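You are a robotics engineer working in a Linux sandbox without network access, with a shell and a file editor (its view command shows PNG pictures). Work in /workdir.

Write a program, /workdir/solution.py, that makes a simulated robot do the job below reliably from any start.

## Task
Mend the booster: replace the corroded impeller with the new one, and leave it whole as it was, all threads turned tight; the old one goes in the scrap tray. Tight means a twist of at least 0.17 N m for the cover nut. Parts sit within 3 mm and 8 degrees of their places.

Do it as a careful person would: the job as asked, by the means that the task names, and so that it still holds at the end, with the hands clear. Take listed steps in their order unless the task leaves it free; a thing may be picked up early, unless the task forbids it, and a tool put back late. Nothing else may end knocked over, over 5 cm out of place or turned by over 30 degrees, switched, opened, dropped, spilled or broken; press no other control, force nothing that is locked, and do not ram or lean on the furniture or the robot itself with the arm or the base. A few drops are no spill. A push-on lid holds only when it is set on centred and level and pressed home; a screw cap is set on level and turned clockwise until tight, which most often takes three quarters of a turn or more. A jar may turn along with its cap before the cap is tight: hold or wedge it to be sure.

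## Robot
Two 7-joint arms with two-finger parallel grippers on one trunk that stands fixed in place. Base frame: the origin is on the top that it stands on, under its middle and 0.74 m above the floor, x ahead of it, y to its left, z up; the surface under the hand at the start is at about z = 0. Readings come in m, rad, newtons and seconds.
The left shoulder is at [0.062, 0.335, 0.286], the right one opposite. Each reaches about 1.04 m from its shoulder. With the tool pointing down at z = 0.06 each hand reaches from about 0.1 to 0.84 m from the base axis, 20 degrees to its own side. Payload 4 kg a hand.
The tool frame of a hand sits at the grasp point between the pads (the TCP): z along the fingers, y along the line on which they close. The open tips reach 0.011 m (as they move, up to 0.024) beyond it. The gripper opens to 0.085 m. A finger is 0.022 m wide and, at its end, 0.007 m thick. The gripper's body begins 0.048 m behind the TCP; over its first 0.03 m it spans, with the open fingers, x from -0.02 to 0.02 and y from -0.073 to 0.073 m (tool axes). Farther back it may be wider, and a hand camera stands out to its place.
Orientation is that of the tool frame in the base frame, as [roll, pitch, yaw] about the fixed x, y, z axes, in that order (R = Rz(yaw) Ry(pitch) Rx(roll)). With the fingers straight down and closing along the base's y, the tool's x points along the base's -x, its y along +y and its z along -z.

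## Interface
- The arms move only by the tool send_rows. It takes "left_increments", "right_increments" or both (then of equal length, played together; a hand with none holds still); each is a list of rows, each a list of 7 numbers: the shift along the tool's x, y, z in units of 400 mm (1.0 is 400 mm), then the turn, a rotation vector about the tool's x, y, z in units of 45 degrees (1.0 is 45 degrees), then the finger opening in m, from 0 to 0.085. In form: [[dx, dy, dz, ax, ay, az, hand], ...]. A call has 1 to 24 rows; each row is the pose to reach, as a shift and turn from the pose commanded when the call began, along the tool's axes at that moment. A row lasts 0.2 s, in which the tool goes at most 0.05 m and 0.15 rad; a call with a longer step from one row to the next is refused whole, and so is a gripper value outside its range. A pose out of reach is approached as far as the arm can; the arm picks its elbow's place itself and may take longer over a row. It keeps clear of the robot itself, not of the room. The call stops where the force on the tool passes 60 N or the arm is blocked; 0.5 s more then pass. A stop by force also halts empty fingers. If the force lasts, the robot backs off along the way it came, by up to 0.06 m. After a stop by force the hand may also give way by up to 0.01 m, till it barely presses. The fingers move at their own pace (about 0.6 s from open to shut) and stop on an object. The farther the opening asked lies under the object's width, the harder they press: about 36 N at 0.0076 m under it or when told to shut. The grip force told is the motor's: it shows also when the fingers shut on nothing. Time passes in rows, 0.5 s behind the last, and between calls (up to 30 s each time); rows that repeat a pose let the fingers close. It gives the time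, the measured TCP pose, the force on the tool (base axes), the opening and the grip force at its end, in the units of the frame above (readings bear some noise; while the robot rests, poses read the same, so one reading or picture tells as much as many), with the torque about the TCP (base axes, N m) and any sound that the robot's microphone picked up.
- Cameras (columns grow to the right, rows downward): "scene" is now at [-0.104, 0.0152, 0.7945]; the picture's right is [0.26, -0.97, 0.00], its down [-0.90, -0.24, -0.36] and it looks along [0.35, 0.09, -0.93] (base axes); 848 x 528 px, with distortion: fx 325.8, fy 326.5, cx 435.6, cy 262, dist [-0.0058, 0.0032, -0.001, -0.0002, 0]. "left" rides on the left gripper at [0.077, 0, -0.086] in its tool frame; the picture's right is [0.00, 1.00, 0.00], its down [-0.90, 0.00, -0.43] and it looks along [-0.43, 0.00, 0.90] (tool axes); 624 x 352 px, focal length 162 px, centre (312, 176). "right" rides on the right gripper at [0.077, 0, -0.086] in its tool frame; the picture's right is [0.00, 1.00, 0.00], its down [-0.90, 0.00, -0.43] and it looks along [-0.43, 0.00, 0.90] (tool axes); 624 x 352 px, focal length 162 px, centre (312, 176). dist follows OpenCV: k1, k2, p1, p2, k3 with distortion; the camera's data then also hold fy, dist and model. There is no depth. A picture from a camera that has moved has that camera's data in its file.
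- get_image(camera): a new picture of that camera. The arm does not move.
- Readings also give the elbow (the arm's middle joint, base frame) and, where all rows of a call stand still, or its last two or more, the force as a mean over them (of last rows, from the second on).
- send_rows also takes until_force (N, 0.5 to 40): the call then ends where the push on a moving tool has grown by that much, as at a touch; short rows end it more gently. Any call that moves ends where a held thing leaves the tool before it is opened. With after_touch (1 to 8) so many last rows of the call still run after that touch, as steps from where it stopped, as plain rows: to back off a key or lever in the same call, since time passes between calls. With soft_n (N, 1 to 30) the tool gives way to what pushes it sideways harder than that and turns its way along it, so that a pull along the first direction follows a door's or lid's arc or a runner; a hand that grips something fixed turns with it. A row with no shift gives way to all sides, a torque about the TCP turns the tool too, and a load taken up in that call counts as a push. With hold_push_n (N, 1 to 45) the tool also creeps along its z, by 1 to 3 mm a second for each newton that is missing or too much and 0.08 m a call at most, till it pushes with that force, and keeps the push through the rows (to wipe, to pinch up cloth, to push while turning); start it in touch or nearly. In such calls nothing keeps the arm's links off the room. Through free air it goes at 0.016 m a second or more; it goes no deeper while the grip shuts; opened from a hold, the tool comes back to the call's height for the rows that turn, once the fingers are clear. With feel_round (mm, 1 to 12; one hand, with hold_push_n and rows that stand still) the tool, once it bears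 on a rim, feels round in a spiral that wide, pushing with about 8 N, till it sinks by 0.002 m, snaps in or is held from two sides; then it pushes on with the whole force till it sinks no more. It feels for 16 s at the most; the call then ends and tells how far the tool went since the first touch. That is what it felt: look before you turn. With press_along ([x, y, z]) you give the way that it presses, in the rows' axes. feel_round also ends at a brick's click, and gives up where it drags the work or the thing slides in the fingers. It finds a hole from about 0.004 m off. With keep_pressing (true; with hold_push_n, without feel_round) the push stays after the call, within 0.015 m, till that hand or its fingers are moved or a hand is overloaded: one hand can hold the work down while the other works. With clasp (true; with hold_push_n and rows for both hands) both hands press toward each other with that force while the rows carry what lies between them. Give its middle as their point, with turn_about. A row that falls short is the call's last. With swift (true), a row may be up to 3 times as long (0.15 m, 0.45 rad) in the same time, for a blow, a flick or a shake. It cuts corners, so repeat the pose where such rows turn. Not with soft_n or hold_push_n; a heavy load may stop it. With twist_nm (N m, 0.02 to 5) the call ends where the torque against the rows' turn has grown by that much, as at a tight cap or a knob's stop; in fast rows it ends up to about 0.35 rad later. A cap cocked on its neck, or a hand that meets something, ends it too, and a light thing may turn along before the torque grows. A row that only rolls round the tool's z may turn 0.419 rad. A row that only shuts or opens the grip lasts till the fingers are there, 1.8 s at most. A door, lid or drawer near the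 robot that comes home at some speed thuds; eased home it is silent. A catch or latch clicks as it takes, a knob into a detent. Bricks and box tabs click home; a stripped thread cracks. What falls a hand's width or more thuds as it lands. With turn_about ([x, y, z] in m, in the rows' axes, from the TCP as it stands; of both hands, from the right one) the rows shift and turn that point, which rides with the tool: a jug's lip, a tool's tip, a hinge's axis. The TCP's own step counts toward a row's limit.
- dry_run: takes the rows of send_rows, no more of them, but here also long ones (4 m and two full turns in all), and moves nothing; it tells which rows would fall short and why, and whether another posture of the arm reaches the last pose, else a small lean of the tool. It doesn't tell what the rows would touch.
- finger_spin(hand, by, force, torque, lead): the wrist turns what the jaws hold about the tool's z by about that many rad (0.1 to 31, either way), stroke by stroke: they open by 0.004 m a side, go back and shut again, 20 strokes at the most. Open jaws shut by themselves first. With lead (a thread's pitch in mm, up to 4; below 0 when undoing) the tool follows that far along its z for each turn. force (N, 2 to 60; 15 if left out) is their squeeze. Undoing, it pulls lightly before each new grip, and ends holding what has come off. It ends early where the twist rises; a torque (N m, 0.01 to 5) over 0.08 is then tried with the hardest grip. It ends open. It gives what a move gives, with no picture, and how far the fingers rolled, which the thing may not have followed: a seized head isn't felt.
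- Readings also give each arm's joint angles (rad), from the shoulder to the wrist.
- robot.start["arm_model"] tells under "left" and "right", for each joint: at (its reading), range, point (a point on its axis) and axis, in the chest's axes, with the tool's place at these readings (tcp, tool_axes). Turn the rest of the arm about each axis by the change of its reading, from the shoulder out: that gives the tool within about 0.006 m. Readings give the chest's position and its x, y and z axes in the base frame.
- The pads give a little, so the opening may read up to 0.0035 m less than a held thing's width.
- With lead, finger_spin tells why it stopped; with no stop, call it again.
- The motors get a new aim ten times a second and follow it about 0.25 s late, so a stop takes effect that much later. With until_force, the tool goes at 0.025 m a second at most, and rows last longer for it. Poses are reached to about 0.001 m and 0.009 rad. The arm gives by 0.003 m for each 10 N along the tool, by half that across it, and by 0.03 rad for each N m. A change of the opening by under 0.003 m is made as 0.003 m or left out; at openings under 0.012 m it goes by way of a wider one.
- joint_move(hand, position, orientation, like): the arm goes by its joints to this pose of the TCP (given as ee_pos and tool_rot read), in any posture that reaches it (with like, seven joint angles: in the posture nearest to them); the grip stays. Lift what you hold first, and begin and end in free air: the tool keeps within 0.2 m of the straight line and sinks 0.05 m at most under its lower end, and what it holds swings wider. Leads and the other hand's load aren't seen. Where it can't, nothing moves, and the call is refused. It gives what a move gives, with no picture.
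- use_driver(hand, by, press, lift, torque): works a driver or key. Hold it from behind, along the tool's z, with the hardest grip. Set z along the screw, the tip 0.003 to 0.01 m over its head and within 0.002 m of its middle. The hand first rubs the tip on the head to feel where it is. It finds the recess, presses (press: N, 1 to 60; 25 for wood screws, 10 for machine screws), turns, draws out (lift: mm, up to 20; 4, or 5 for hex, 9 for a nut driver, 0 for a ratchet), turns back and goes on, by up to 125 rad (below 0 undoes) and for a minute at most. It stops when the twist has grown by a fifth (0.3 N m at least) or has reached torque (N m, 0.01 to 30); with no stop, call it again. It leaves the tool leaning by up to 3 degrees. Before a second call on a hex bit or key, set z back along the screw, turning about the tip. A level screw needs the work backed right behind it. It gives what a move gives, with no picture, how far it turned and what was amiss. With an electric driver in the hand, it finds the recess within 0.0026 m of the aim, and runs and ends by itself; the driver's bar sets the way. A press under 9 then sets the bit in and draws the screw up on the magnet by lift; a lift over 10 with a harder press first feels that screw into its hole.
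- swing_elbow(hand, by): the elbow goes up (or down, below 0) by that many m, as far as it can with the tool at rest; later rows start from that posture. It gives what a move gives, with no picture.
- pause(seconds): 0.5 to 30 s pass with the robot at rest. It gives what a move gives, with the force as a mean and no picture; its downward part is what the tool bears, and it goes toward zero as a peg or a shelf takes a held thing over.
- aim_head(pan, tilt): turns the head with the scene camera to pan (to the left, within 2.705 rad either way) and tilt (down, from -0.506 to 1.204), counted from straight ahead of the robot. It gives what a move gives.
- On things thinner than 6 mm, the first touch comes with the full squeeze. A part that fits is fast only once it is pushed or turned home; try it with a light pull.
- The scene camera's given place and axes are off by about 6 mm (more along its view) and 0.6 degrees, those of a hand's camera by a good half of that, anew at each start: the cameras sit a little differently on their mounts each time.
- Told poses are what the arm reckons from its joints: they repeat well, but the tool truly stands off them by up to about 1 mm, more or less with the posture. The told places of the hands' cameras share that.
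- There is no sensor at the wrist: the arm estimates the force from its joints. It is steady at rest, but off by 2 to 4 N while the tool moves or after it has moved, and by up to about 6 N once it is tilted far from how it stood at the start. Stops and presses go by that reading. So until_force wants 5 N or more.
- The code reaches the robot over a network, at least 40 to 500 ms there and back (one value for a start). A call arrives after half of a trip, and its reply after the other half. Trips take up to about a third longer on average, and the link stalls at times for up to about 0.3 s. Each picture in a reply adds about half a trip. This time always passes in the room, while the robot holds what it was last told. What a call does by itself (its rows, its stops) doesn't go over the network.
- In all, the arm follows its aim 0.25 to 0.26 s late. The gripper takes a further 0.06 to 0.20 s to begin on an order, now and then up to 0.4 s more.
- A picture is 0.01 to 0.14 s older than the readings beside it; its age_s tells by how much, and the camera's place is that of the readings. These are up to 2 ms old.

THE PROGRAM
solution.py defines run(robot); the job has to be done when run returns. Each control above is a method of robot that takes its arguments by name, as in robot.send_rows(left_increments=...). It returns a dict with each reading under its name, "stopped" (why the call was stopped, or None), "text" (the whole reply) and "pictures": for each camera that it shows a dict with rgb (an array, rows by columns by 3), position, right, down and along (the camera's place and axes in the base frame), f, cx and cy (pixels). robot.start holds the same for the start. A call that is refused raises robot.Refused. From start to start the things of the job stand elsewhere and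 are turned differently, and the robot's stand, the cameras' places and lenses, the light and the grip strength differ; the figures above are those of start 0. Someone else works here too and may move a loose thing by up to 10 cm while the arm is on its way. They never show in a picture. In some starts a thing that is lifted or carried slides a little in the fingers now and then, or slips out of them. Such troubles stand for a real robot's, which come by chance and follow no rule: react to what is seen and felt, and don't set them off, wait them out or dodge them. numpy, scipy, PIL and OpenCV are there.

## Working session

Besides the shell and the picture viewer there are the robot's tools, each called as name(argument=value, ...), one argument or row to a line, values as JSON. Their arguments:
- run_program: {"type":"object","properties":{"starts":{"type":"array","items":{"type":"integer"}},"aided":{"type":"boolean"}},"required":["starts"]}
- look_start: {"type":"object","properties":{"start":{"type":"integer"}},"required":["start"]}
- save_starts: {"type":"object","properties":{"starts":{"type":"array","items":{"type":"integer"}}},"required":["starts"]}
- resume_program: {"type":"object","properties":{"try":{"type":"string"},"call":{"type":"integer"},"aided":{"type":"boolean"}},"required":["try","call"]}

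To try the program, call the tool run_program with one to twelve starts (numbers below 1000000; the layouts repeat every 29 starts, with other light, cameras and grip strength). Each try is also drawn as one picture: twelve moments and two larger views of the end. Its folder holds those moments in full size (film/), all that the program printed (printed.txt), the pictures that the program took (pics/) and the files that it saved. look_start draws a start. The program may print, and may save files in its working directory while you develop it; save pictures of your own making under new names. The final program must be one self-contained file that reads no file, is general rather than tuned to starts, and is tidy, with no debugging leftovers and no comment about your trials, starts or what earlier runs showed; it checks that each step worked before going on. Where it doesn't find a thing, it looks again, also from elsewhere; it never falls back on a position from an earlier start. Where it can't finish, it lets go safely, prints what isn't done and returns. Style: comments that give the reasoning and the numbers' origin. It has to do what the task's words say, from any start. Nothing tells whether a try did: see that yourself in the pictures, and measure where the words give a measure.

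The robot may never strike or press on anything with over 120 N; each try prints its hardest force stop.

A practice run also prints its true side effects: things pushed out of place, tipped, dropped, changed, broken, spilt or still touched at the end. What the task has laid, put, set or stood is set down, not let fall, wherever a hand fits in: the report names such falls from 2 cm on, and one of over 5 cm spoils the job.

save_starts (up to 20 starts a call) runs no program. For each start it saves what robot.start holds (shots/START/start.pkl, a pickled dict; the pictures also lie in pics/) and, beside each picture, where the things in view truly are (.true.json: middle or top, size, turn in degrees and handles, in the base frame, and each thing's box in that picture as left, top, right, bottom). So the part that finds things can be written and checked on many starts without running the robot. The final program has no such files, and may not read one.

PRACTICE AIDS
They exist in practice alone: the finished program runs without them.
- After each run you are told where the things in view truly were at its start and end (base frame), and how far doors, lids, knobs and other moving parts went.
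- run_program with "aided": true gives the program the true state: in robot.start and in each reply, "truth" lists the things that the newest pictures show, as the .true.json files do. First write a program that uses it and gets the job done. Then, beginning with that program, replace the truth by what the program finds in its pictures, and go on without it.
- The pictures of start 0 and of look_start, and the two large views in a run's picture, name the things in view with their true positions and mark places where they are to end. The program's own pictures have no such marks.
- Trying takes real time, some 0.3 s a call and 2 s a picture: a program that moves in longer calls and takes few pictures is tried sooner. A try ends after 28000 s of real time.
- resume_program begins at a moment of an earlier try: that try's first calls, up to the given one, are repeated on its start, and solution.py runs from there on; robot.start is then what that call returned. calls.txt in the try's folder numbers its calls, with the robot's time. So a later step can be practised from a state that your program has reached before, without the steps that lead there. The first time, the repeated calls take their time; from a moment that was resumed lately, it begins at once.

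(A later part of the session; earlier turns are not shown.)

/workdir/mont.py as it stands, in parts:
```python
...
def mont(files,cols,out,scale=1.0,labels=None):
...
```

View /workdir/v/m1.png

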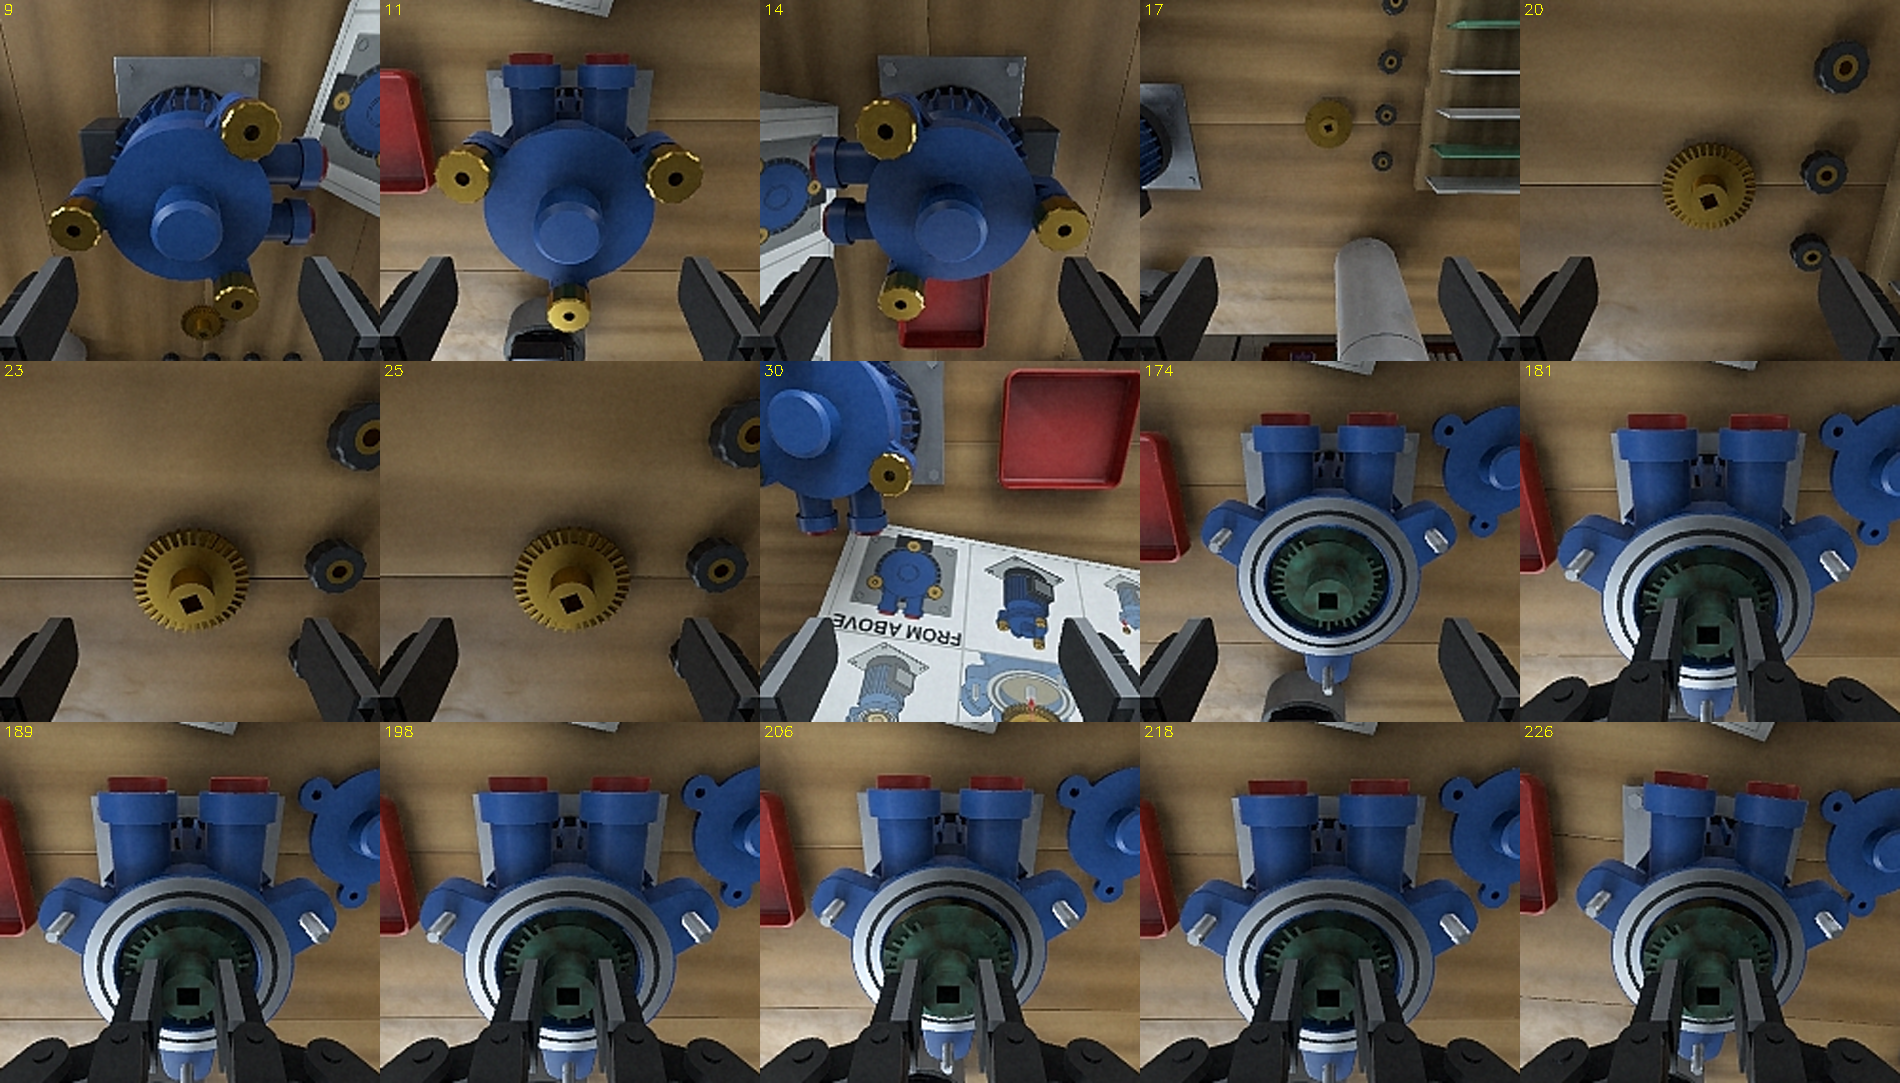

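save_starts(
  starts=[29,30,31,32,33,34,35,36,37,38,39,40,41,42,43,44,45,46,47,50],
)

```text
shots/29: start.pkl, pics/000_scene.true.json, pics/000_right.true.json, pics/000_left.true.json
shots/30: start.pkl, pics/000_scene.true.json, pics/000_right.true.json, pics/000_left.true.json
shots/31: start.pkl, pics/000_scene.true.json, pics/000_right.true.json, pics/000_left.true.json
shots/32: start.pkl, pics/000_scene.true.json, pics/000_right.true.json, pics/000_left.true.json
shots/33: start.pkl, pics/000_scene.true.json, pics/000_right.true.json, pics/000_left.true.json
shots/34: start.pkl, pics/000_scene.true.json, pics/000_right.true.json, pics/000_left.true.json
shots/35: start.pkl, pics/000_scene.true.json, pics/000_right.true.json, pics/000_left.true.json
shots/36: start.pkl, pics/000_scene.true.json, pics/000_right.true.json, pics/000_left.true.json
shots/37: start.pkl, pics/000_scene.true.json, pics/000_right.true.json, pics/000_left.true.json
shots/38: start.pkl, pics/000_scene.true.json, pics/000_right.true.json, pics/000_left.true.json
shots/39: start.pkl, pics/000_scene.true.json, pics/000_right.true.json, pics/000_left.true.json
shots/40: start.pkl, pics/000_scene.true.json, pics/000_right.true.json, pics/000_left.true.json
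shots/41: start.pkl, pics/000_scene.true.json, pics/000_right.true.json, pics/000_left.true.json
shots/42: start.pkl, pics/000_scene.true.json, pics/000_right.true.json, pics/000_left.true.json
shots/43: start.pkl, pics/000_scene.true.json, pics/000_right.true.json, pics/000_left.true.json
shots/44: start.pkl, pics/000_scene.true.json, pics/000_right.true.json, pics/000_left.true.json
shots/45: start.pkl, pics/000_scene.true.json, pics/000_right.true.json, pics/000_left.true.json
shots/46: start.pkl, pics/000_scene.true.json, pics/000_right.true.json, pics/000_left.true.json
shots/47: start.pkl, pics/000_scene.true.json, pics/000_right.true.json, pics/000_left.true.json
shots/50: start.pkl, pics/000_scene.true.json, pics/000_right.true.json, pics/000_left.true.json
```

```bash
cd /workdir && grep -E "^go" runs/012_start3/printed.txt | sed -e 's/.* d \[/d [/' -e 's/q \[.*\] t/t/' | cut -c1-190 | tail -42
```

```text
d [ 0.  -1.1  0.5] r [ 0.002 -0.007  0.007] psi 3.13 F [-0.9  0.6 -0.3] T [-0.3  -0.45 -0.06] w 0.036 0.0 t 754.6  
d [ 0.  -1.2  0. ] r [ 0.004 -0.005  0.007] psi 3.13 F [-1.4  1.2  0.6] T [-0.29 -0.4   0.01] w 0.036 0.1 t 755.5  
d [ 0.  -0.2  0.1] r [-0.    -0.007  0.006] psi 3.14 F [-0.9  2.9  0.8] T [-0.09 -0.35  0.1 ] w 0.0248 30.3 t 756.7  
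d [ 0.2 -0.2  0.1] r [ 1.000e-03 -5.000e-03  2.328e+00] psi 2.60 F [ 1.1  5.5 -0.3] T [ 0.06 -0.11  0.04] w 0.0248 30.2 t 757.9  out of reach, approached as far as the arm can: row 2 (row 2:
d [0.  0.1 0. ] r [ 0.002  0.    -0.   ] psi 2.60 F [ 0.3 -1.  -0.2] T [ 0.09 -0.16  0.01] w 0.036 0.2 t 759.9  
d [ 0.  -2.8  0. ] r [-0.002  0.001  0.004] psi 3.14 F [-0.4 -0.7 -1. ] T [ 0.01 -0.26  0.03] w 0.036 0.0 t 760.9  
d [ 0.  -2.7 -0.1] r [ 0.005 -0.002  0.004] psi 3.14 F [-1.8  0.6 -1.1] T [-0.17 -0.45  0.03] w 0.036 0.1 t 761.8  
d [ 0.1 -2.5 -0.6] r [ 0.005 -0.002  0.004] psi 3.14 F [-0.6 -0.6 -0.3] T [ 0.05 -0.29  0.08] w 0.036 0.0 t 762.6  
d [ 0.2  0.  -0.3] r [-0.002 -0.003  0.   ] psi 3.14 F [-0.1  7.2  0.1] T [ 0.11 -0.36  0.11] w 0.0248 30.4 t 763.7  
d [ 0.4 -0.2 -0.3] r [-0.004 -0.003  2.331] psi 2.59 F [ 2.8 12.2  0.9] T [-0.07 -0.27  0.05] w 0.0248 30.3 t 764.9  out of reach, approached as far as the arm can: row 2 (row 2: joint 6, 7 
d [ 0.   0.2 -0.1] r [ 0.002  0.    -0.   ] psi 2.59 F [0.  0.2 0.8] T [-0.16 -0.24  0.03] w 0.036 0.0 t 766.6  
d [-0.4 -3.5  0.2] r [0.003 0.002 0.006] psi 3.14 F [0.6 0.4 0.1] T [-0.17 -0.32 -0.04] w 0.036 0.2 t 767.7  
d [-0.3 -3.4  0.1] r [0.011 0.    0.007] psi 3.13 F [0.2 0.5 0.6] T [-0.16 -0.41 -0.07] w 0.036 0.0 t 768.5  
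d [-0.6 -3.5 -0.2] r [0.011 0.002 0.007] psi 3.13 F [0.5 0.  1.3] T [-0.1  -0.34 -0.04] w 0.036 0.0 t 769.4  
d [0. 0. 0.] r [0. 0. 0.] psi -1.04 F [0.4 0.8 0.8] T [-0.18 -0.21  0.02] w 0.0399 0.1 t 924.9  
d [0.2 0.1 0.2] r [-0.001 -0.    -0.004] psi 1.50 F [ 0.1 -0.5 -0.2] T [-0.02 -0.29 -0.04] w 0.0399 0.2 t 927.5  
d [0.2 0.  0.3] r [ 0.002 -0.002 -0.003] psi 1.50 F [-0.6  0.1 -0.7] T [-0.04 -0.23  0.05] w 0.0399 0.1 t 928.4  
d [0.1 0.1 0.3] r [ 0.004 -0.002 -0.003] psi 1.50 F [-0.9  0.5  0. ] T [-0.22 -0.24  0.08] w 0.0248 33.7 t 929.5  
d [0.1 0.3 0.3] r [ 0.002 -0.002 -0.012] psi 1.49 F [-0.4  0.9  0.2] T [-0.24 -0.35  0.37] w 0.0248 33.1 t 930.6  
d [0.1 0.4 0.3] r [ 0.002 -0.002 -0.014] psi 1.46 F [-0.1  0.5  1.3] T [-0.16 -0.35  0.33] w 0.0248 33.4 t 931.8  
d [0.2 0.4 0.2] r [ 0.002 -0.002 -0.012] psi 1.44 F [1.2 0.4 0.4] T [ 0.02 -0.01  0.17] w 0.0248 33.9 t 932.9  
d [0.2 0.5 0.2] r [ 0.002 -0.002 -0.01 ] psi 1.41 F [ 0.9 -0.6  1.1] T [ 0.03 -0.18  0.35] w 0.0248 33.7 t 933.9  
d [0.2 0.7 0.3] r [ 0.002 -0.002 -0.014] psi 1.39 F [1.3 0.3 0.7] T [-0.07 -0.14  0.23] w 0.0248 33.4 t 935.0  
d [0.3 0.7 0.3] r [ 0.002 -0.002 -0.011] psi 1.36 F [-0.9 -1.8  0.6] T [ 0.23 -0.46  0.28] w 0.0248 34.6 t 936.0  
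d [0.3 0.6 0.3] r [ 0.002 -0.001 -0.012] psi 1.34 F [-0.8 -0.6  0.8] T [ 0.03 -0.36  0.26] w 0.0248 33.8 t 937.1  
d [0.3 0.7 0.2] r [ 0.002 -0.002 -0.007] psi 1.31 F [-0.2 -0.6  0. ] T [ 0.14 -0.41  0.16] w 0.0248 34.2 t 938.2  
d [0.3 0.7 0.2] r [ 0.002 -0.002 -0.009] psi 1.28 F [ 0.4  0.2 -0.8] T [-0.01 -0.4   0.14] w 0.0248 33.9 t 939.2  
d [0.3 0.5 0.2] r [ 0.004 -0.    -0.01 ] psi 1.26 F [0.2 2.4 0.1] T [-0.06 -0.32  0.09] w 0.0248 34.0 t 940.3  
d [0.2 0.2 0.2] r [ 0.004 -0.    -0.011] psi 1.24 F [-1.2  0.1  2.1] T [ 0.01 -0.38  0.11] w 0.0248 33.5 t 941.3  
d [0.3 0.4 0.2] r [ 0.004 -0.    -0.01 ] psi 1.21 F [-0.9  0.4  1.2] T [-0.21 -0.52  0.11] w 0.0245 33.8 t 942.4  
d [0.3 0.4 0.2] r [ 0.004 -0.    -0.01 ] psi 1.19 F [-0.8 -0.3  2.9] T [-0.1  -0.44  0.13] w 0.0245 33.8 t 943.4  
d [0.4 0.5 0.2] r [ 0.004 -0.    -0.009] psi 1.16 F [-0.9 -0.7  1. ] T [ 0.1  -0.44  0.18] w 0.0245 34.1 t 944.5  
d [0.5 0.6 0.1] r [ 0.002 -0.    -0.015] psi 1.08 F [ 0.3 -1.   0.5] T [ 0.1  -0.37  0.27] w 0.024 33.6 t 945.5  
d [0.6 0.6 0.1] r [ 0.002 -0.    -0.017] psi 1.01 F [ 1.3 -0.1  0.2] T [-0.23 -0.32  0.57] w 0.0245 34.0 t 946.7  
d [0.4 0.2 0. ] r [ 0.002  0.003 -0.011] psi 0.92 F [3.5 1.2 0.5] T [-0.1  -0.06  0.4 ] w 0.0248 33.6 t 947.7  
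d [0.4 0.2 0. ] r [ 0.002  0.004 -0.008] psi 0.84 F [ 1.1 -1.   0.2] T [ 0.18 -0.36  0.03] w 0.0248 34.8 t 948.8  
d [ 0.5  0.2 -0.2] r [ 0.002  0.004 -0.007] psi 0.76 F [0.4 0.6 0.1] T [-0.24 -0.26  0.25] w 0.0248 33.8 t 949.8  
d [ 0.1 -0.2 -0.2] r [ 0.002  0.003 -0.009] psi 0.68 F [ 1.5 -1.5  0.9] T [ 0.05 -0.43  0.19] w 0.0248 34.0 t 950.9  
d [ 0.  -0.2 -0.2] r [-0.001  0.    -0.007] psi 0.60 F [ 0.  -2.5  2.4] T [-0.15 -0.09  0.06] w 0.0245 34.1 t 952.1  
d [ 0.5  0.2 -0.1] r [-0.002 -0.002 -0.015] psi 0.52 F [ 0.  -2.6  1.6] T [-0.13 -0.34  0.25] w 0.024 33.6 t 953.2  
d [ 0.3  0.  -0.2] r [-0.002  0.    -0.017] psi 0.45 F [-1.  -1.3  5.5] T [-0.15 -0.26  0.39] w 0.0245 34.0 t 954.3  
d [ 0.3  0.  -0.2] r [-0.001 -0.001 -0.013] psi 0.36 F [ 0.8 -1.7  2.1] T [ 0.01 -0.15  0.14] w 0.0248 33.4 t 955.4  
```

```bash
mkdir -p /workdir/dev && cd /workdir && cat > dev/data.py <<'EOF'
import pickle,json,glob,os,numpy as np,cv2
def starts():
    return sorted(int(os.path.basename(d)) for d in glob.glob('/workdir/shots/*'))
def start(s): return pickle.load(open(f'/workdir/shots/{s}/start.pkl','rb'))
def truth(s):
    th={}
    for k in (s,s%29,s%29+29):
        for c in ['scene','left','right']:
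            f=f'/workdir/shots/{k}/pics/000_{c}.true.json'
            if os.path.exists(f):
                for t in json.load(open(f))['things']:
                    th[(t['name'],tuple(t.get('centre',t.get('top'))))]=t
    return list(th.values())
def named(T,n): return [t for t in T if t['name']==n]
def pic(run,n):
    f=sorted(glob.glob(f'/workdir/runs/{run}/pics/{n:03d}_*.png'))[0]
    d=json.load(open(f[:-3]+'json'));d={k:(np.array(v) if isinstance(v,list) else v) for k,v in d.items()}
    d['rgb']=cv2.imread(f)[:,:,::-1].copy();return d
EOF
cat > dev/col.py <<'EOF'
from data import *
def proj(P,X):
    d=np.array(X)-P['position'];x=d@P['right']/(d@P['along']);y=d@P['down']/(d@P['along'])
    return np.stack([P['cx']+P['f']*x,P['cy']+P.get('fy',P['f'])*y],-1)
def col(P,X):
    uv=proj(P,X).astype(np.float32).reshape(1,-1,2)
    c=cv2.remap(P['rgb'],uv[...,0],uv[...,1],1)[0].astype(float)
    return c
def f(c):
    c=np.median(c,axis=0)+2
    return '%3d %5.2f %5.2f'%(c[1],np.log(c[0]/c[1]),np.log(c[2]/c[1]))
a=np.linspace(0,6.28,40);ring=np.c_[np.cos(a),np.sin(a),0*a]
for s in starts():
    P=start(s)['pictures']['scene'];T=truth(s)
    imp=np.array(named(T,'new impeller')[0]['centre']);nuts=np.array([t['centre'] for t in named(T,'cover nut')]);c=nuts.mean(0)
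    print('%2d'%s,'wood',f(col(P,imp*[1,1,0]+0.05*ring)),'| imp',f(col(P,imp*[1,1,0.6]+0.017*ring)),'| nut',f(col(P,np.concatenate([n+[0,0,0.009]+0.007*ring for n in nuts]))),'| blue',f(col(P,c*[1,1,0]+[0,0,0.158]+0.03*ring)))
EOF
cd dev && python3 col.py
```

```text
 0 wood  74  0.32 -0.54 | imp  54  0.36 -1.35 | nut  71  0.33 -0.54 | blue  48 -0.47  0.47
 1 wood  82  0.23 -0.48 | imp  80  0.28 -1.02 | nut 110  0.23 -0.52 | blue  70 -0.46  0.45
 2 wood  71  0.21 -0.49 | imp  55  0.30 -1.23 | nut  78  0.22 -0.75 | blue  63 -0.55  0.44
 3 wood  99  0.22 -0.41 | imp  68  0.27 -1.09 | nut 100  0.18 -0.70 | blue  78 -0.59  0.59
 4 wood 111  0.18 -0.44 | imp  86  0.23 -1.04 | nut 118  0.17 -0.82 | blue  87 -0.59  0.53
 5 wood  99  0.31 -0.47 | imp  72  0.32 -0.78 | nut 100  0.31 -0.55 | blue  69 -0.43  0.49
 6 wood  81  0.22 -0.42 | imp  64  0.27 -1.01 | nut  80  0.23 -0.12 | blue  57 -0.58  0.54
 7 wood  75  0.21 -0.41 | imp  45  0.31 -1.42 | nut  63  0.23 -1.01 | blue  58 -0.70  0.57
 8 wood  98  0.22 -0.45 | imp  78  0.26 -1.07 | nut  88  0.22 -0.79 | blue  65 -0.56  0.54
 9 wood  82  0.24 -0.42 | imp  62  0.30 -1.19 | nut  89  0.23 -0.76 | blue  59 -0.55  0.53
10 wood  91  0.21 -0.46 | imp  83  0.26 -0.97 | nut 108  0.20 -0.51 | blue  73 -0.50  0.49
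11 wood  92  0.20 -0.43 | imp  80  0.27 -1.07 | nut 106  0.19 -0.81 | blue  62 -0.54  0.50
12 wood  87  0.23 -0.46 | imp  72  0.24 -1.08 | nut  96  0.23 -0.91 | blue  62 -0.55  0.51
13 wood  54  0.25 -0.43 | imp  40  0.34 -1.49 | nut  60  0.24 -0.92 | blue  39 -0.57  0.51
14 wood  72  0.19 -0.46 | imp  66  0.22 -0.92 | nut  94  0.19 -0.50 | blue  59 -0.55  0.45
15 wood  76  0.23 -0.51 | imp  79  0.23 -1.15 | nut 106  0.20 -0.87 | blue  66 -0.44  0.42
16 wood  84  0.21 -0.36 | imp  90  0.22 -0.94 | nut  98  0.18 -0.70 | blue  75 -0.59  0.56
17 wood  79  0.20 -0.40 | imp  61  0.24 -1.07 | nut  85  0.21 -0.73 | blue  74 -0.59  0.52
18 wood  72  0.28 -0.48 | imp  59  0.29 -0.99 | nut  81  0.25 -0.55 | blue  58 -0.57  0.46
19 wood  80  0.24 -0.46 | imp  56  0.25 -1.08 | nut  78  0.21 -0.45 | blue  68 -0.58  0.53
20 wood  61  0.16 -0.33 | imp  78  0.14 -0.99 | nut  95  0.13 -0.69 | blue  59 -0.61  0.49
21 wood 104  0.18 -0.44 | imp  97  0.23 -0.96 | nut 124 -0.02 -0.05 | blue 129 -0.02 -0.01
22 wood  80  0.26 -0.52 | imp  77  0.31 -1.17 | nut 106  0.23 -0.93 | blue  69 -0.52  0.43
23 wood  81  0.12 -0.44 | imp  61  0.19 -1.12 | nut  81  0.12 -0.90 | blue  57 -0.66  0.57
24 wood  77  0.16 -0.41 | imp  70  0.20 -1.00 | nut  88  0.15 -0.69 | blue  59 -0.61  0.55
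25 wood 102  0.25 -0.47 | imp  91  0.27 -0.82 | nut  94  0.26 -0.48 | blue  78 -0.52  0.41
26 wood  89  0.18 -0.39 | imp  76  0.23 -1.11 | nut 115  0.18 -0.89 | blue  78 -0.57  0.53
27 wood  98  0.17 -0.38 | imp  70  0.21 -1.07 | nut 105  0.15 -0.72 | blue  69 -0.58  0.59
28 wood  77  0.22 -0.49 | imp  57  0.25 -1.08 | nut  72  0.22 -0.46 | blue  51 -0.60  0.53
29 wood  81  0.23 -0.49 | imp  82  0.22 -1.05 | nut  82  0.20 -0.97 | blue  57 -0.58  0.51
30 wood  91  0.31 -0.52 | imp  60  0.32 -1.23 | nut  83  0.29 -0.98 | blue  68 -0.53  0.47
31 wood  73  0.30 -0.43 | imp  57  0.40 -1.30 | nut  80  0.31 -1.03 | blue  59 -0.49  0.54
32 wood  90  0.24 -0.51 | imp  66  0.30 -1.18 | nut  78  0.19 -0.80 | blue  62 -0.55  0.48
33 wood 100  0.20 -0.39 | imp  81  0.22 -1.02 | nut 106  0.18 -0.81 | blue  74 -0.59  0.58
34 wood  88  0.20 -0.44 | imp  72  0.25 -1.14 | nut  89  0.20 -0.81 | blue  56 -0.54  0.51
35 wood  91  0.23 -0.42 | imp  80  0.23 -1.05 | nut  95  0.19 -0.76 | blue  57 -0.55  0.52
36 wood  91  0.17 -0.37 | imp  67  0.22 -1.10 | nut  90  0.16 -0.81 | blue  68 -0.69  0.58
37 wood  81  0.20 -0.46 | imp  60  0.22 -1.07 | nut  70  0.15 -0.52 | blue  52 -0.62  0.53
38 wood  60  0.19 -0.47 | imp  46  0.27 -1.44 | nut  56  0.19 -0.75 | blue  49 -0.71  0.51
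39 wood  68  0.19 -0.39 | imp  57  0.26 -1.01 | nut  79  0.18 -0.75 | blue  64 -0.64  0.55
40 wood  95  0.14 -0.38 | imp  85  0.18 -0.93 | nut  96  0.13 -0.50 | blue  66 -0.58  0.52
41 wood  77  0.18 -0.50 | imp  52  0.19 -1.24 | nut  80  0.16 -0.98 | blue  58 -0.64  0.54
42 wood  75  0.26 -0.51 | imp  41  0.31 -1.32 | nut  56  0.25 -0.85 | blue  49 -0.61  0.52
43 wood  85  0.24 -0.50 | imp  59  0.30 -1.19 | nut  84  0.24 -0.95 | blue  61 -0.56  0.52
44 wood  84  0.22 -0.46 | imp  77  0.23 -1.11 | nut  84  0.21 -0.89 | blue  54 -0.55  0.53
45 wood  61  0.07 -0.16 | imp  50  0.23 -1.02 | nut  57  0.21 -0.71 | blue  50 -0.73  0.58
46 wood  86  0.20 -0.49 | imp  74  0.22 -1.05 | nut  70  0.18 -0.33 | blue  66 -0.43  0.44
47 wood  74  0.26 -0.51 | imp  54  0.32 -1.25 | nut  82  0.25 -0.85 | blue  59 -0.57  0.52
50 wood  86  0.28 -0.45 | imp  76  0.28 -1.08 | nut 111  0.04 -0.07 | blue 121  0.04 -0.05
```

```bash
cd /workdir && cat > dev/vis0.py <<'EOF'
import numpy as np, cv2
from scipy import ndimage, optimize
from scipy.spatial.transform import Rotation
UP=np.array([0,0,1.])
def ramp(x,lo,hi): return np.clip((x-lo)/(hi-lo),0,1)
class View:
    def __init__(s,pic,mount=np.zeros(6)):
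        s.pic=pic
        s.told=np.column_stack([pic['right'],pic['down'],pic['along']])
        s.f=np.array([pic['f'],pic.get('fy',pic['f'])]);s.c=np.array([pic['cx'],pic['cy']])-0.5
        s.dist=pic.get('dist',np.zeros(5));s.set_mount(mount)
        rgb=pic['rgb'].astype(np.float32)
        s.light=np.log(rgb.sum(2)+12)
        r,g,b=np.moveaxis(np.log(cv2.GaussianBlur(rgb,(0,0),0.6)+3),2,0)
        s.rg,s.gb=r-g,g-b
        s.blue=ramp(b-r,0.25,0.75)
        s.brass=ramp(g-b-1.5*np.maximum(abs(r-g-0.2)-0.1,0),0.58,0.82)
        s.red=ramp(r-g-np.maximum(g-b,0),0.45,0.75)
    def set_mount(s,m):
        s.pos=s.pic['position']+s.told@m[:3];s.rot=s.told@Rotation.from_rotvec(m[3:]).as_matrix()
    def project(s,P):
        d=(P-s.pos)@s.rot
        z=np.where(d[...,2]>0.02,d[...,2],np.nan)
        x,y=d[...,0]/z,d[...,1]/z
        k1,k2,p1,p2,k3=s.dist;r2=np.minimum(x*x+y*y,4);k=1+r2*(k1+r2*(k2+r2*k3))
        u=np.stack([x*k+2*p1*x*y+p2*(r2+2*x*x),y*k+p1*(r2+2*y*y)+2*p2*x*y],-1)
        return np.clip(np.nan_to_num(u*s.f+s.c,nan=-99),-99,9999)
    def sample(s,im,P,outside=0.0):
        uv=s.project(P)
        return ndimage.map_coordinates(im,[uv[...,1],uv[...,0]],order=1,cval=outside)
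    def on_plane(s,uv,z):
        d=s.rot@np.r_[(uv-s.c)/s.f,1]
        return s.pos+d*(z-s.pos[2])/d[2]
def grid(c,half,step,z):
    a=np.arange(-half,half+step/2,step)
    X,Y=np.meshgrid(c[0]+a,c[1]+a,indexing='ij')
    return np.stack([X,Y,np.full_like(X,z)],-1)
def disc_mean(im,step,r1,r0=0,at=(0,0)):
    n=int((r1+np.hypot(*at))/step)+1;a=np.arange(-n,n+1)*step
    d=np.hypot(a[:,None]-at[0],a[None]-at[1]);k=((d<=r1)&(d>=r0)).astype(np.float32)
    return cv2.filter2D(im.astype(np.float32),-1,k/k.sum(),borderType=cv2.BORDER_CONSTANT)
def pump_scores(views,c,half):
    step=0.004;G=grid(c,half,step,0.172);yaws=np.radians(np.arange(0,120,8))
    out=[]
    for v in views:
        blue=v.sample(v.blue,G);brass=v.sample(v.brass,G)
        cover=disc_mean(blue,step,0.038);spot=disc_mean(brass,step,0.011)-disc_mean(brass,step,0.028,0.02)
        S=[]
        for y in yaws:
            n=[ndimage.shift(spot,-0.054/step*np.array([np.cos(a),np.sin(a)]),order=0) for a in y+np.arange(3)*2*np.pi/3]
            S.append(np.sqrt(np.clip(n,0,1)).mean(0)*ramp(cover,0.5,0.9))
        out.append(np.array(S))
    return G,yaws,out
EOF
cat > dev/t1.py <<'EOF'
from data import *;from vis0 import *
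import time
for s in starts():
    D=start(s);T=truth(s);nuts=np.array([t['centre'] for t in named(T,'cover nut')]);c=nuts.mean(0)
    t=time.time()
    G,yaws,S=pump_scores([View(D['pictures'][k]) for k in('scene','left','right')],(0.3,0),0.9)
    near=np.hypot(G[...,0]-c[0],G[...,1]-c[1])<0.025
    tot=sum(ndimage.maximum_filter(x,(1,3,3)) for x in S)
    k=np.unravel_index(tot.argmax(),tot.shape)
    far=np.hypot(G[...,0]-c[0],G[...,1]-c[1])>0.04
    print(s,'true',[ '%.2f'%x.max(0)[near].max() for x in S],'false',['%.2f'%x.max(0)[far].max() for x in S],'tot %.2f %.2f'%(tot.max(0)[near].max(),tot.max(0)[far].max()),'err',np.round((G[k[1:]]-c)[:2]*1e3),np.degrees(yaws[k[0]]).round(),'%.1fs'%(time.time()-t))
EOF
cd dev && python3 t1.py
```

```text
0 true ['0.87', '0.00', '0.45'] false ['0.24', '0.00', '0.17'] tot 1.20 0.26 err [ 0. -4.] 56.0 0.6s
1 true ['0.89', '0.21', '0.49'] false ['0.25', '0.30', '0.14'] tot 1.39 0.30 err [-10.   0.] 56.0 0.5s
2 true ['0.87', '0.87', '0.89'] false ['0.13', '0.21', '0.22'] tot 2.61 0.39 err [ 2. -2.] 64.0 0.5s
3 true ['0.79', '0.84', '0.44'] false ['0.15', '0.17', '0.13'] tot 2.05 0.42 err [-2. -2.] 56.0 0.5s
4 true ['0.87', '0.85', '0.88'] false ['0.15', '0.19', '0.25'] tot 2.56 0.37 err [-2. -2.] 56.0 0.5s
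5 true ['0.87', '0.00', '0.00'] false ['0.25', '0.00', '0.15'] tot 0.87 0.32 err [-18.   0.] 56.0 0.5s
6 true ['0.85', '0.00', '0.00'] false ['0.32', '0.00', '0.00'] tot 0.85 0.32 err [-12. -20.] 56.0 0.5s
7 true ['0.88', '0.86', '0.80'] false ['0.19', '0.15', '0.24'] tot 2.50 0.40 err [-2. -6.] 56.0 0.5s
8 true ['0.86', '0.18', '0.62'] false ['0.28', '0.34', '0.32'] tot 1.52 0.37 err [ 6. -2.] 56.0 0.6s
9 true ['0.87', '0.02', '0.08'] false ['0.27', '0.26', '0.33'] tot 0.95 0.33 err [  2. -14.] 56.0 0.5s
10 true ['0.87', '0.07', '0.25'] false ['0.21', '0.17', '0.14'] tot 0.97 0.25 err [-6. -2.] 56.0 0.6s
11 true ['0.87', '0.87', '0.82'] false ['0.19', '0.23', '0.14'] tot 2.56 0.47 err [-2. -2.] 56.0 0.5s
12 true ['0.84', '0.81', '0.85'] false ['0.23', '0.18', '0.17'] tot 2.49 0.41 err [-2. -6.] 64.0 0.5s
13 true ['0.88', '0.00', '0.86'] false ['0.26', '0.00', '0.17'] tot 1.75 0.30 err [-8.  0.] 56.0 0.5s
14 true ['0.87', '0.72', '0.50'] false ['0.23', '0.24', '0.09'] tot 2.02 0.29 err [-4. -4.] 64.0 0.5s
15 true ['0.89', '0.00', '0.54'] false ['0.19', '0.10', '0.12'] tot 1.37 0.23 err [-4. -4.] 56.0 0.5s
16 true ['0.81', '0.82', '0.79'] false ['0.24', '0.31', '0.13'] tot 2.42 0.55 err [-2.  0.] 56.0 0.6s
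17 true ['0.83', '0.01', '0.70'] false ['0.19', '0.23', '0.28'] tot 1.53 0.37 err [ 2. -2.] 56.0 0.7s
18 true ['0.83', '0.83', '0.64'] false ['0.23', '0.25', '0.16'] tot 2.14 0.35 err [-6. -2.] 56.0 0.5s
19 true ['0.81', '0.86', '0.86'] false ['0.24', '0.31', '0.19'] tot 2.50 0.49 err [-2. -8.] 56.0 0.5s
20 true ['0.82', '0.90', '0.85'] false ['0.18', '0.37', '0.08'] tot 2.53 0.52 err [-6.  2.] 64.0 1.0s
21 true ['0.00', '0.84', '0.00'] false ['0.00', '0.33', '0.00'] tot 0.84 0.33 err [-6. -6.] 56.0 0.5s
22 true ['0.87', '0.88', '0.85'] false ['0.15', '0.11', '0.19'] tot 2.61 0.34 err [-2. -6.] 56.0 0.7s
23 true ['0.84', '0.05', '0.85'] false ['0.19', '0.25', '0.28'] tot 1.68 0.43 err [-2. -6.] 56.0 0.7s
24 true ['0.81', '0.87', '0.56'] false ['0.18', '0.18', '0.13'] tot 2.21 0.41 err [-2. -2.] 64.0 0.7s
25 true ['0.86', '0.87', '0.88'] false ['0.24', '0.17', '0.12'] tot 2.48 0.33 err [-6. -2.] 56.0 0.6s
26 true ['0.86', '0.89', '0.22'] false ['0.16', '0.19', '0.06'] tot 1.97 0.37 err [-2. -2.] 56.0 0.6s
27 true ['0.80', '0.83', '0.33'] false ['0.16', '0.19', '0.13'] tot 1.83 0.39 err [ 2. -2.] 64.0 0.5s
28 true ['0.88', '0.27', '0.85'] false ['0.28', '0.28', '0.42'] tot 1.74 0.42 err [2. 6.] 64.0 0.5s
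29 true ['0.88', '0.00', '0.86'] false ['0.24', '0.00', '0.19'] tot 1.73 0.29 err [ 0. -4.] 56.0 0.6s
30 true ['0.86', '0.89', '0.84'] false ['0.23', '0.25', '0.19'] tot 2.57 0.49 err [ 2. -4.] 64.0 0.5s
31 true ['0.86', '0.81', '0.64'] false ['0.14', '0.24', '0.17'] tot 2.24 0.40 err [-2.  2.] 56.0 0.5s
32 true ['0.88', '0.91', '0.86'] false ['0.16', '0.14', '0.16'] tot 2.63 0.30 err [-2. -6.] 56.0 0.5s
33 true ['0.82', '0.79', '0.73'] false ['0.16', '0.13', '0.14'] tot 2.30 0.33 err [-2. -2.] 64.0 0.5s
34 true ['0.87', '0.00', '0.00'] false ['0.24', '0.00', '0.00'] tot 0.87 0.28 err [-10.  -8.] 64.0 0.5s
35 true ['0.85', '0.00', '0.56'] false ['0.33', '0.01', '0.16'] tot 1.39 0.33 err [-4. -4.] 64.0 0.5s
36 true ['0.78', '0.78', '0.80'] false ['0.16', '0.18', '0.36'] tot 2.34 0.42 err [-2.  2.] 56.0 0.5s
37 true ['0.85', '0.85', '0.60'] false ['0.35', '0.16', '0.21'] tot 2.04 0.48 err [ 2. -2.] 64.0 0.5s
38 true ['0.88', '0.17', '0.77'] false ['0.36', '0.34', '0.31'] tot 1.65 0.39 err [2. 2.] 56.0 0.5s
39 true ['0.78', '0.14', '0.44'] false ['0.20', '0.20', '0.11'] tot 1.22 0.35 err [ 2. -6.] 56.0 0.7s
40 true ['0.80', '0.87', '0.85'] false ['0.21', '0.25', '0.16'] tot 2.48 0.48 err [-6.  2.] 64.0 0.8s
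41 true ['0.88', '0.86', '0.84'] false ['0.23', '0.20', '0.15'] tot 2.58 0.47 err [-2. -2.] 56.0 0.7s
42 true ['0.85', '0.00', '0.86'] false ['0.24', '0.12', '0.22'] tot 1.71 0.31 err [-8.  0.] 56.0 0.7s
43 true ['0.91', '0.00', '0.00'] false ['0.24', '0.00', '0.00'] tot 0.91 0.24 err [ 0. -8.] 56.0 0.7s
44 true ['0.86', '0.00', '0.89'] false ['0.19', '0.00', '0.27'] tot 1.74 0.38 err [-8. -4.] 56.0 0.7s
45 true ['0.81', '0.03', '0.59'] false ['0.30', '0.19', '0.13'] tot 1.40 0.35 err [-6. -4.] 64.0 0.7s
46 true ['0.88', '0.85', '0.84'] false ['0.21', '0.16', '0.12'] tot 2.50 0.36 err [2. 2.] 56.0 0.7s
47 true ['0.89', '0.85', '0.72'] false ['0.19', '0.24', '0.23'] tot 2.43 0.50 err [-6.  2.] 64.0 0.7s
50 true ['0.00', '0.79', '0.00'] false ['0.00', '0.29', '0.00'] tot 0.79 0.29 err [ 2. -2.] 64.0 0.7s
```

```bash
cd /workdir && cat >> dev/vis0.py <<'EOF'
def circle(r,n=24):
    a=np.arange(n)*2*np.pi/n
    return r*np.c_[np.cos(a),np.sin(a),0*a]
def climb(score,x,steps,rounds=5):
    x=np.array(x,float);steps=np.array(steps,float)
    res=optimize.minimize(lambda u:-score(x+u*steps),np.zeros(len(x)),method='Nelder-Mead',options=dict(initial_simplex=np.vstack([np.zeros(len(x)),np.eye(len(x))]),xatol=0.02,fatol=1e-4))
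    return x+res.x*steps,-res.fun
def nut_hole(v,near,reach=0.009,r=0.0033):
    G=grid(near,reach,0.0005,near[2])
    def score(P,rr,w):
        P=P[...,None,:]
        d=v.sample(v.light,P+circle(rr+w))-v.sample(v.light,P+circle(rr-w))
        return np.sqrt(np.clip(d,0,None)+0.01).mean(-1)**2
    S=score(G,r,0.0014);p=G[np.unravel_index(S.argmax(),S.shape)]
    x,s=climb(lambda x:score(np.r_[x,near[2]],r,0.0008),p[:2],[0.0004]*2)
    return np.r_[x,near[2]],s
def studs(c,yaw,z): 
    a=yaw+np.arange(3)*2*np.pi/3
    return np.c_[c[0]+0.054*np.cos(a),c[1]+0.054*np.sin(a),[z]*3]
def calibrate(views,c,yaw):
    x=np.r_[c[:2],yaw,np.zeros(6)]
    for reach in(0.012,0.003):
        seen=[]
        for v in views:
            v.set_mount(x[3:])
            for k,p in enumerate(studs(x,x[2],0.176)):
                q,s=nut_hole(v,p,reach);seen.append((v,k,v.project(q),s))
        def res(x):
            for v in views: v.set_mount(x[3:])
            P=studs(x,x[2],0.176)
            return np.r_[np.concatenate([v.project(P[k])-uv for v,k,uv,s in seen])/0.4,x[3:6]/0.004,x[6:]/0.006]
        x=optimize.least_squares(res,x,loss='soft_l1',x_scale=0.001).x
    r=res(x)[:-6].reshape(-1,2)*0.4
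    return x,r,[s[3] for s in seen]
EOF
cat > dev/t2.py <<'EOF'
from data import *;from vis0 import *
np.set_printoptions(precision=2,suppress=True,linewidth=150)
for s in (0,5,21):
    D=pickle.load(open(f'../runs/013_start{s}/survey.pkl','rb'))
    V=[View(l['pic']) for l in D['log'] if l['tag']=='low']
    x,r,sc=calibrate(V,D['c']+[0.003,-0.003,0],np.radians(57))
    print(s,'c err',(x[:2]-D['c'][:2])*1e3,'yaw',np.degrees(x[2]),'t',x[3:6]*1e3,'w',np.degrees(x[6:]),'rms',r.std());print(r.T,np.array(sc))
    for l in D['log']:
        if l['tag']=='high':
            v=View(l['pic'],x[3:]);print([((nut_hole(v,p,0.005)[0]-p)[:2]*1e3) for p in studs(x,x[2],0.176)])
EOF
cd dev && python3 t2.py
```

```text
0 c err [-0.06  0.22] yaw 59.84783530219289 t [ 1.23 -0.33 -5.25] w [0.07 0.08 0.03] rms 0.12313062026301871
[[ 0.18 -0.07 -0.13 -0.17 -0.1  -0.13  0.03  0.31  0.17 -0.1   0.15 -0.03  0.09 -0.04 -0.05]
 [ 0.09  0.2   0.11 -0.08 -0.19 -0.17 -0.01 -0.06  0.11 -0.04 -0.03  0.14 -0.07 -0.04 -0.  ]] [0.66 1.   0.72 0.89 0.79 0.61 0.91 0.6  0.89 0.59 0.7  0.93 0.74 0.7  0.65]
[array([ 0.13, -0.2 ]), array([-0.08, -0.12]), array([0.11, 0.16])]
[array([-0.41, -0.28]), array([-0.58, -0.36]), array([-0.38, -0.32])]
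[array([-0.1 , -0.03]), array([-0.46,  0.1 ]), array([-0.47,  0.21])]
5 c err [ 0.24 -0.21] yaw 59.9358071497427 t [-0.78 -0.02  0.82] w [ 0.12 -0.16 -0.06] rms 0.1391497583219918
[[ 0.06  0.04 -0.14  0.01  0.08  0.06 -0.28 -0.19 -0.28  0.19  0.34  0.07  0.16 -0.16 -0.01]
 [-0.07 -0.17  0.04 -0.13 -0.11 -0.17  0.13  0.08  0.01  0.03  0.1   0.1   0.03  0.06 -0.03]] [0.88 1.04 1.21 1.39 0.92 1.25 1.25 1.41 0.96 1.   1.21 1.14 0.97 1.02 1.01]
[array([-0.71,  0.81]), array([-0.82,  0.7 ]), array([-0.69,  0.2 ])]
[array([ 0.34, -0.56]), array([ 0.38, -0.65]), array([-0.02, -0.79])]
[array([-0.71, -0.59]), array([-0.56, -0.41]), array([-0.69, -0.33])]
21 c err [ 0.61 -1.15] yaw 59.661707002200245 t [-1.91  0.79  3.2 ] w [-0.17  0.05  0.04] rms 0.11584954063385289
[[-0.    0.05  0.12 -0.33  0.22 -0.2   0.12  0.02  0.03 -0.12  0.14  0.01 -0.13 -0.04  0.03]
 [-0.01  0.04 -0.03  0.12  0.12  0.04 -0.15  0.06 -0.09  0.03  0.11 -0.01 -0.21  0.03 -0.03]] [1.16 1.38 1.13 1.38 1.25 1.07 1.52 1.03 1.36 1.05 1.43 1.41 1.07 1.24 1.13]
[array([-0.49,  0.07]), array([-0.27,  0.18]), array([-0.16,  0.09])]
[array([ 0.53, -0.22]), array([ 0.65, -0.03]), array([ 0.43, -0.23])]
[array([0.86, 0.4 ]), array([1.2 , 0.31]), array([0.63, 0.35])]
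```

```bash
cd /workdir && cat >> dev/vis0.py <<'EOF'
def table_mask(v,c):
    ring=np.concatenate([c*[1,1,0]+circle(r,60) for r in (0.12,0.15,0.18,0.21)])
    rg,gb=v.sample(v.rg,ring,np.nan),v.sample(v.gb,ring,np.nan)
    ok=(gb>0.2)&(gb<0.7)&(rg>0)&(rg<0.5)
    rg0,gb0=(np.median(rg[ok]),np.median(gb[ok])) if ok.sum()>20 else (0.22,0.45)
    m=(abs(v.rg-rg0)<0.13)&(v.gb>gb0-0.17)&(v.light>np.log(70))
    return cv2.erode(cv2.medianBlur(m.astype(np.uint8),3),np.ones((3,3),np.uint8)).astype(np.float32),(rg0,gb0)
def carve(views,c):
    G=grid(c,0.5,0.01,0);Z=np.arange(0.005,0.3,0.01)
    P=G[:,:,None,:]+Z[:,None]*UP
    free=np.zeros(P.shape[:3],np.float32)
    for v in views:
        free+=v.sample(table_mask(v,c)[0],P)>0.5
    return G,Z,free
EOF
cat > dev/t3.py <<'EOF'
from data import *;from vis0 import *
import sys;sys.path.append('..');from mont import mont
ims=[];ms=[]
for s in (0,5,21):
    D=pickle.load(open(f'../runs/013_start{s}/survey.pkl','rb'));c=D['c']
    x,r,sc=calibrate([View(l['pic']) for l in D['log'] if l['tag']=='low'],D['c'],np.radians(57))
    V=[View(l['pic'],x[3:] if l['tag'] in('low','high','imphigh') else np.zeros(6)) for l in D['log']]+[View(p) for p in D['start']['pictures'].values()]
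    for v in [V[1],V[3],V[8],V[9]]:
        m,ref=table_mask(v,c);im=v.pic['rgb'][:,:,::-1].copy();im[m>0]=im[m>0]//2+np.array([0,120,0],np.uint8);ms.append(cv2.resize(im,(624,352)));print(np.round(ref,2))
    G,Z,free=carve(V,c)
    H=(np.cumprod(free==0,axis=2).sum(2))*0.01
    H2=((free==0)*Z).max(2)
    for h in(H,H2):
        im=cv2.applyColorMap((h/0.3*255).astype(np.uint8)[::-1,::-1],cv2.COLORMAP_TURBO);ims.append(cv2.resize(im,None,fx=4,fy=4,interpolation=0))
    v=V[9];Gf=grid(c,0.5,0.0025,0);ims.append(np.dstack([v.sample(v.pic['rgb'][:,:,k].astype(float),Gf) for k in(2,1,0)]).astype(np.uint8)[::-1,::-1])
mont(ims,3,'../v/m1.png');mont(ms,4,'../v/m2.png',0.75)
EOF
cd dev && python3 t3.py
```

```text
[0.29 0.5 ]
[0.28 0.5 ]
[0.28 0.47]
[0.31 0.51]
[0.24 0.44]
[0.24 0.46]
[0.23 0.43]
[0.3  0.45]
[0.19 0.44]
[0.18 0.42]
[0.17 0.4 ]
[0.19 0.43]
```

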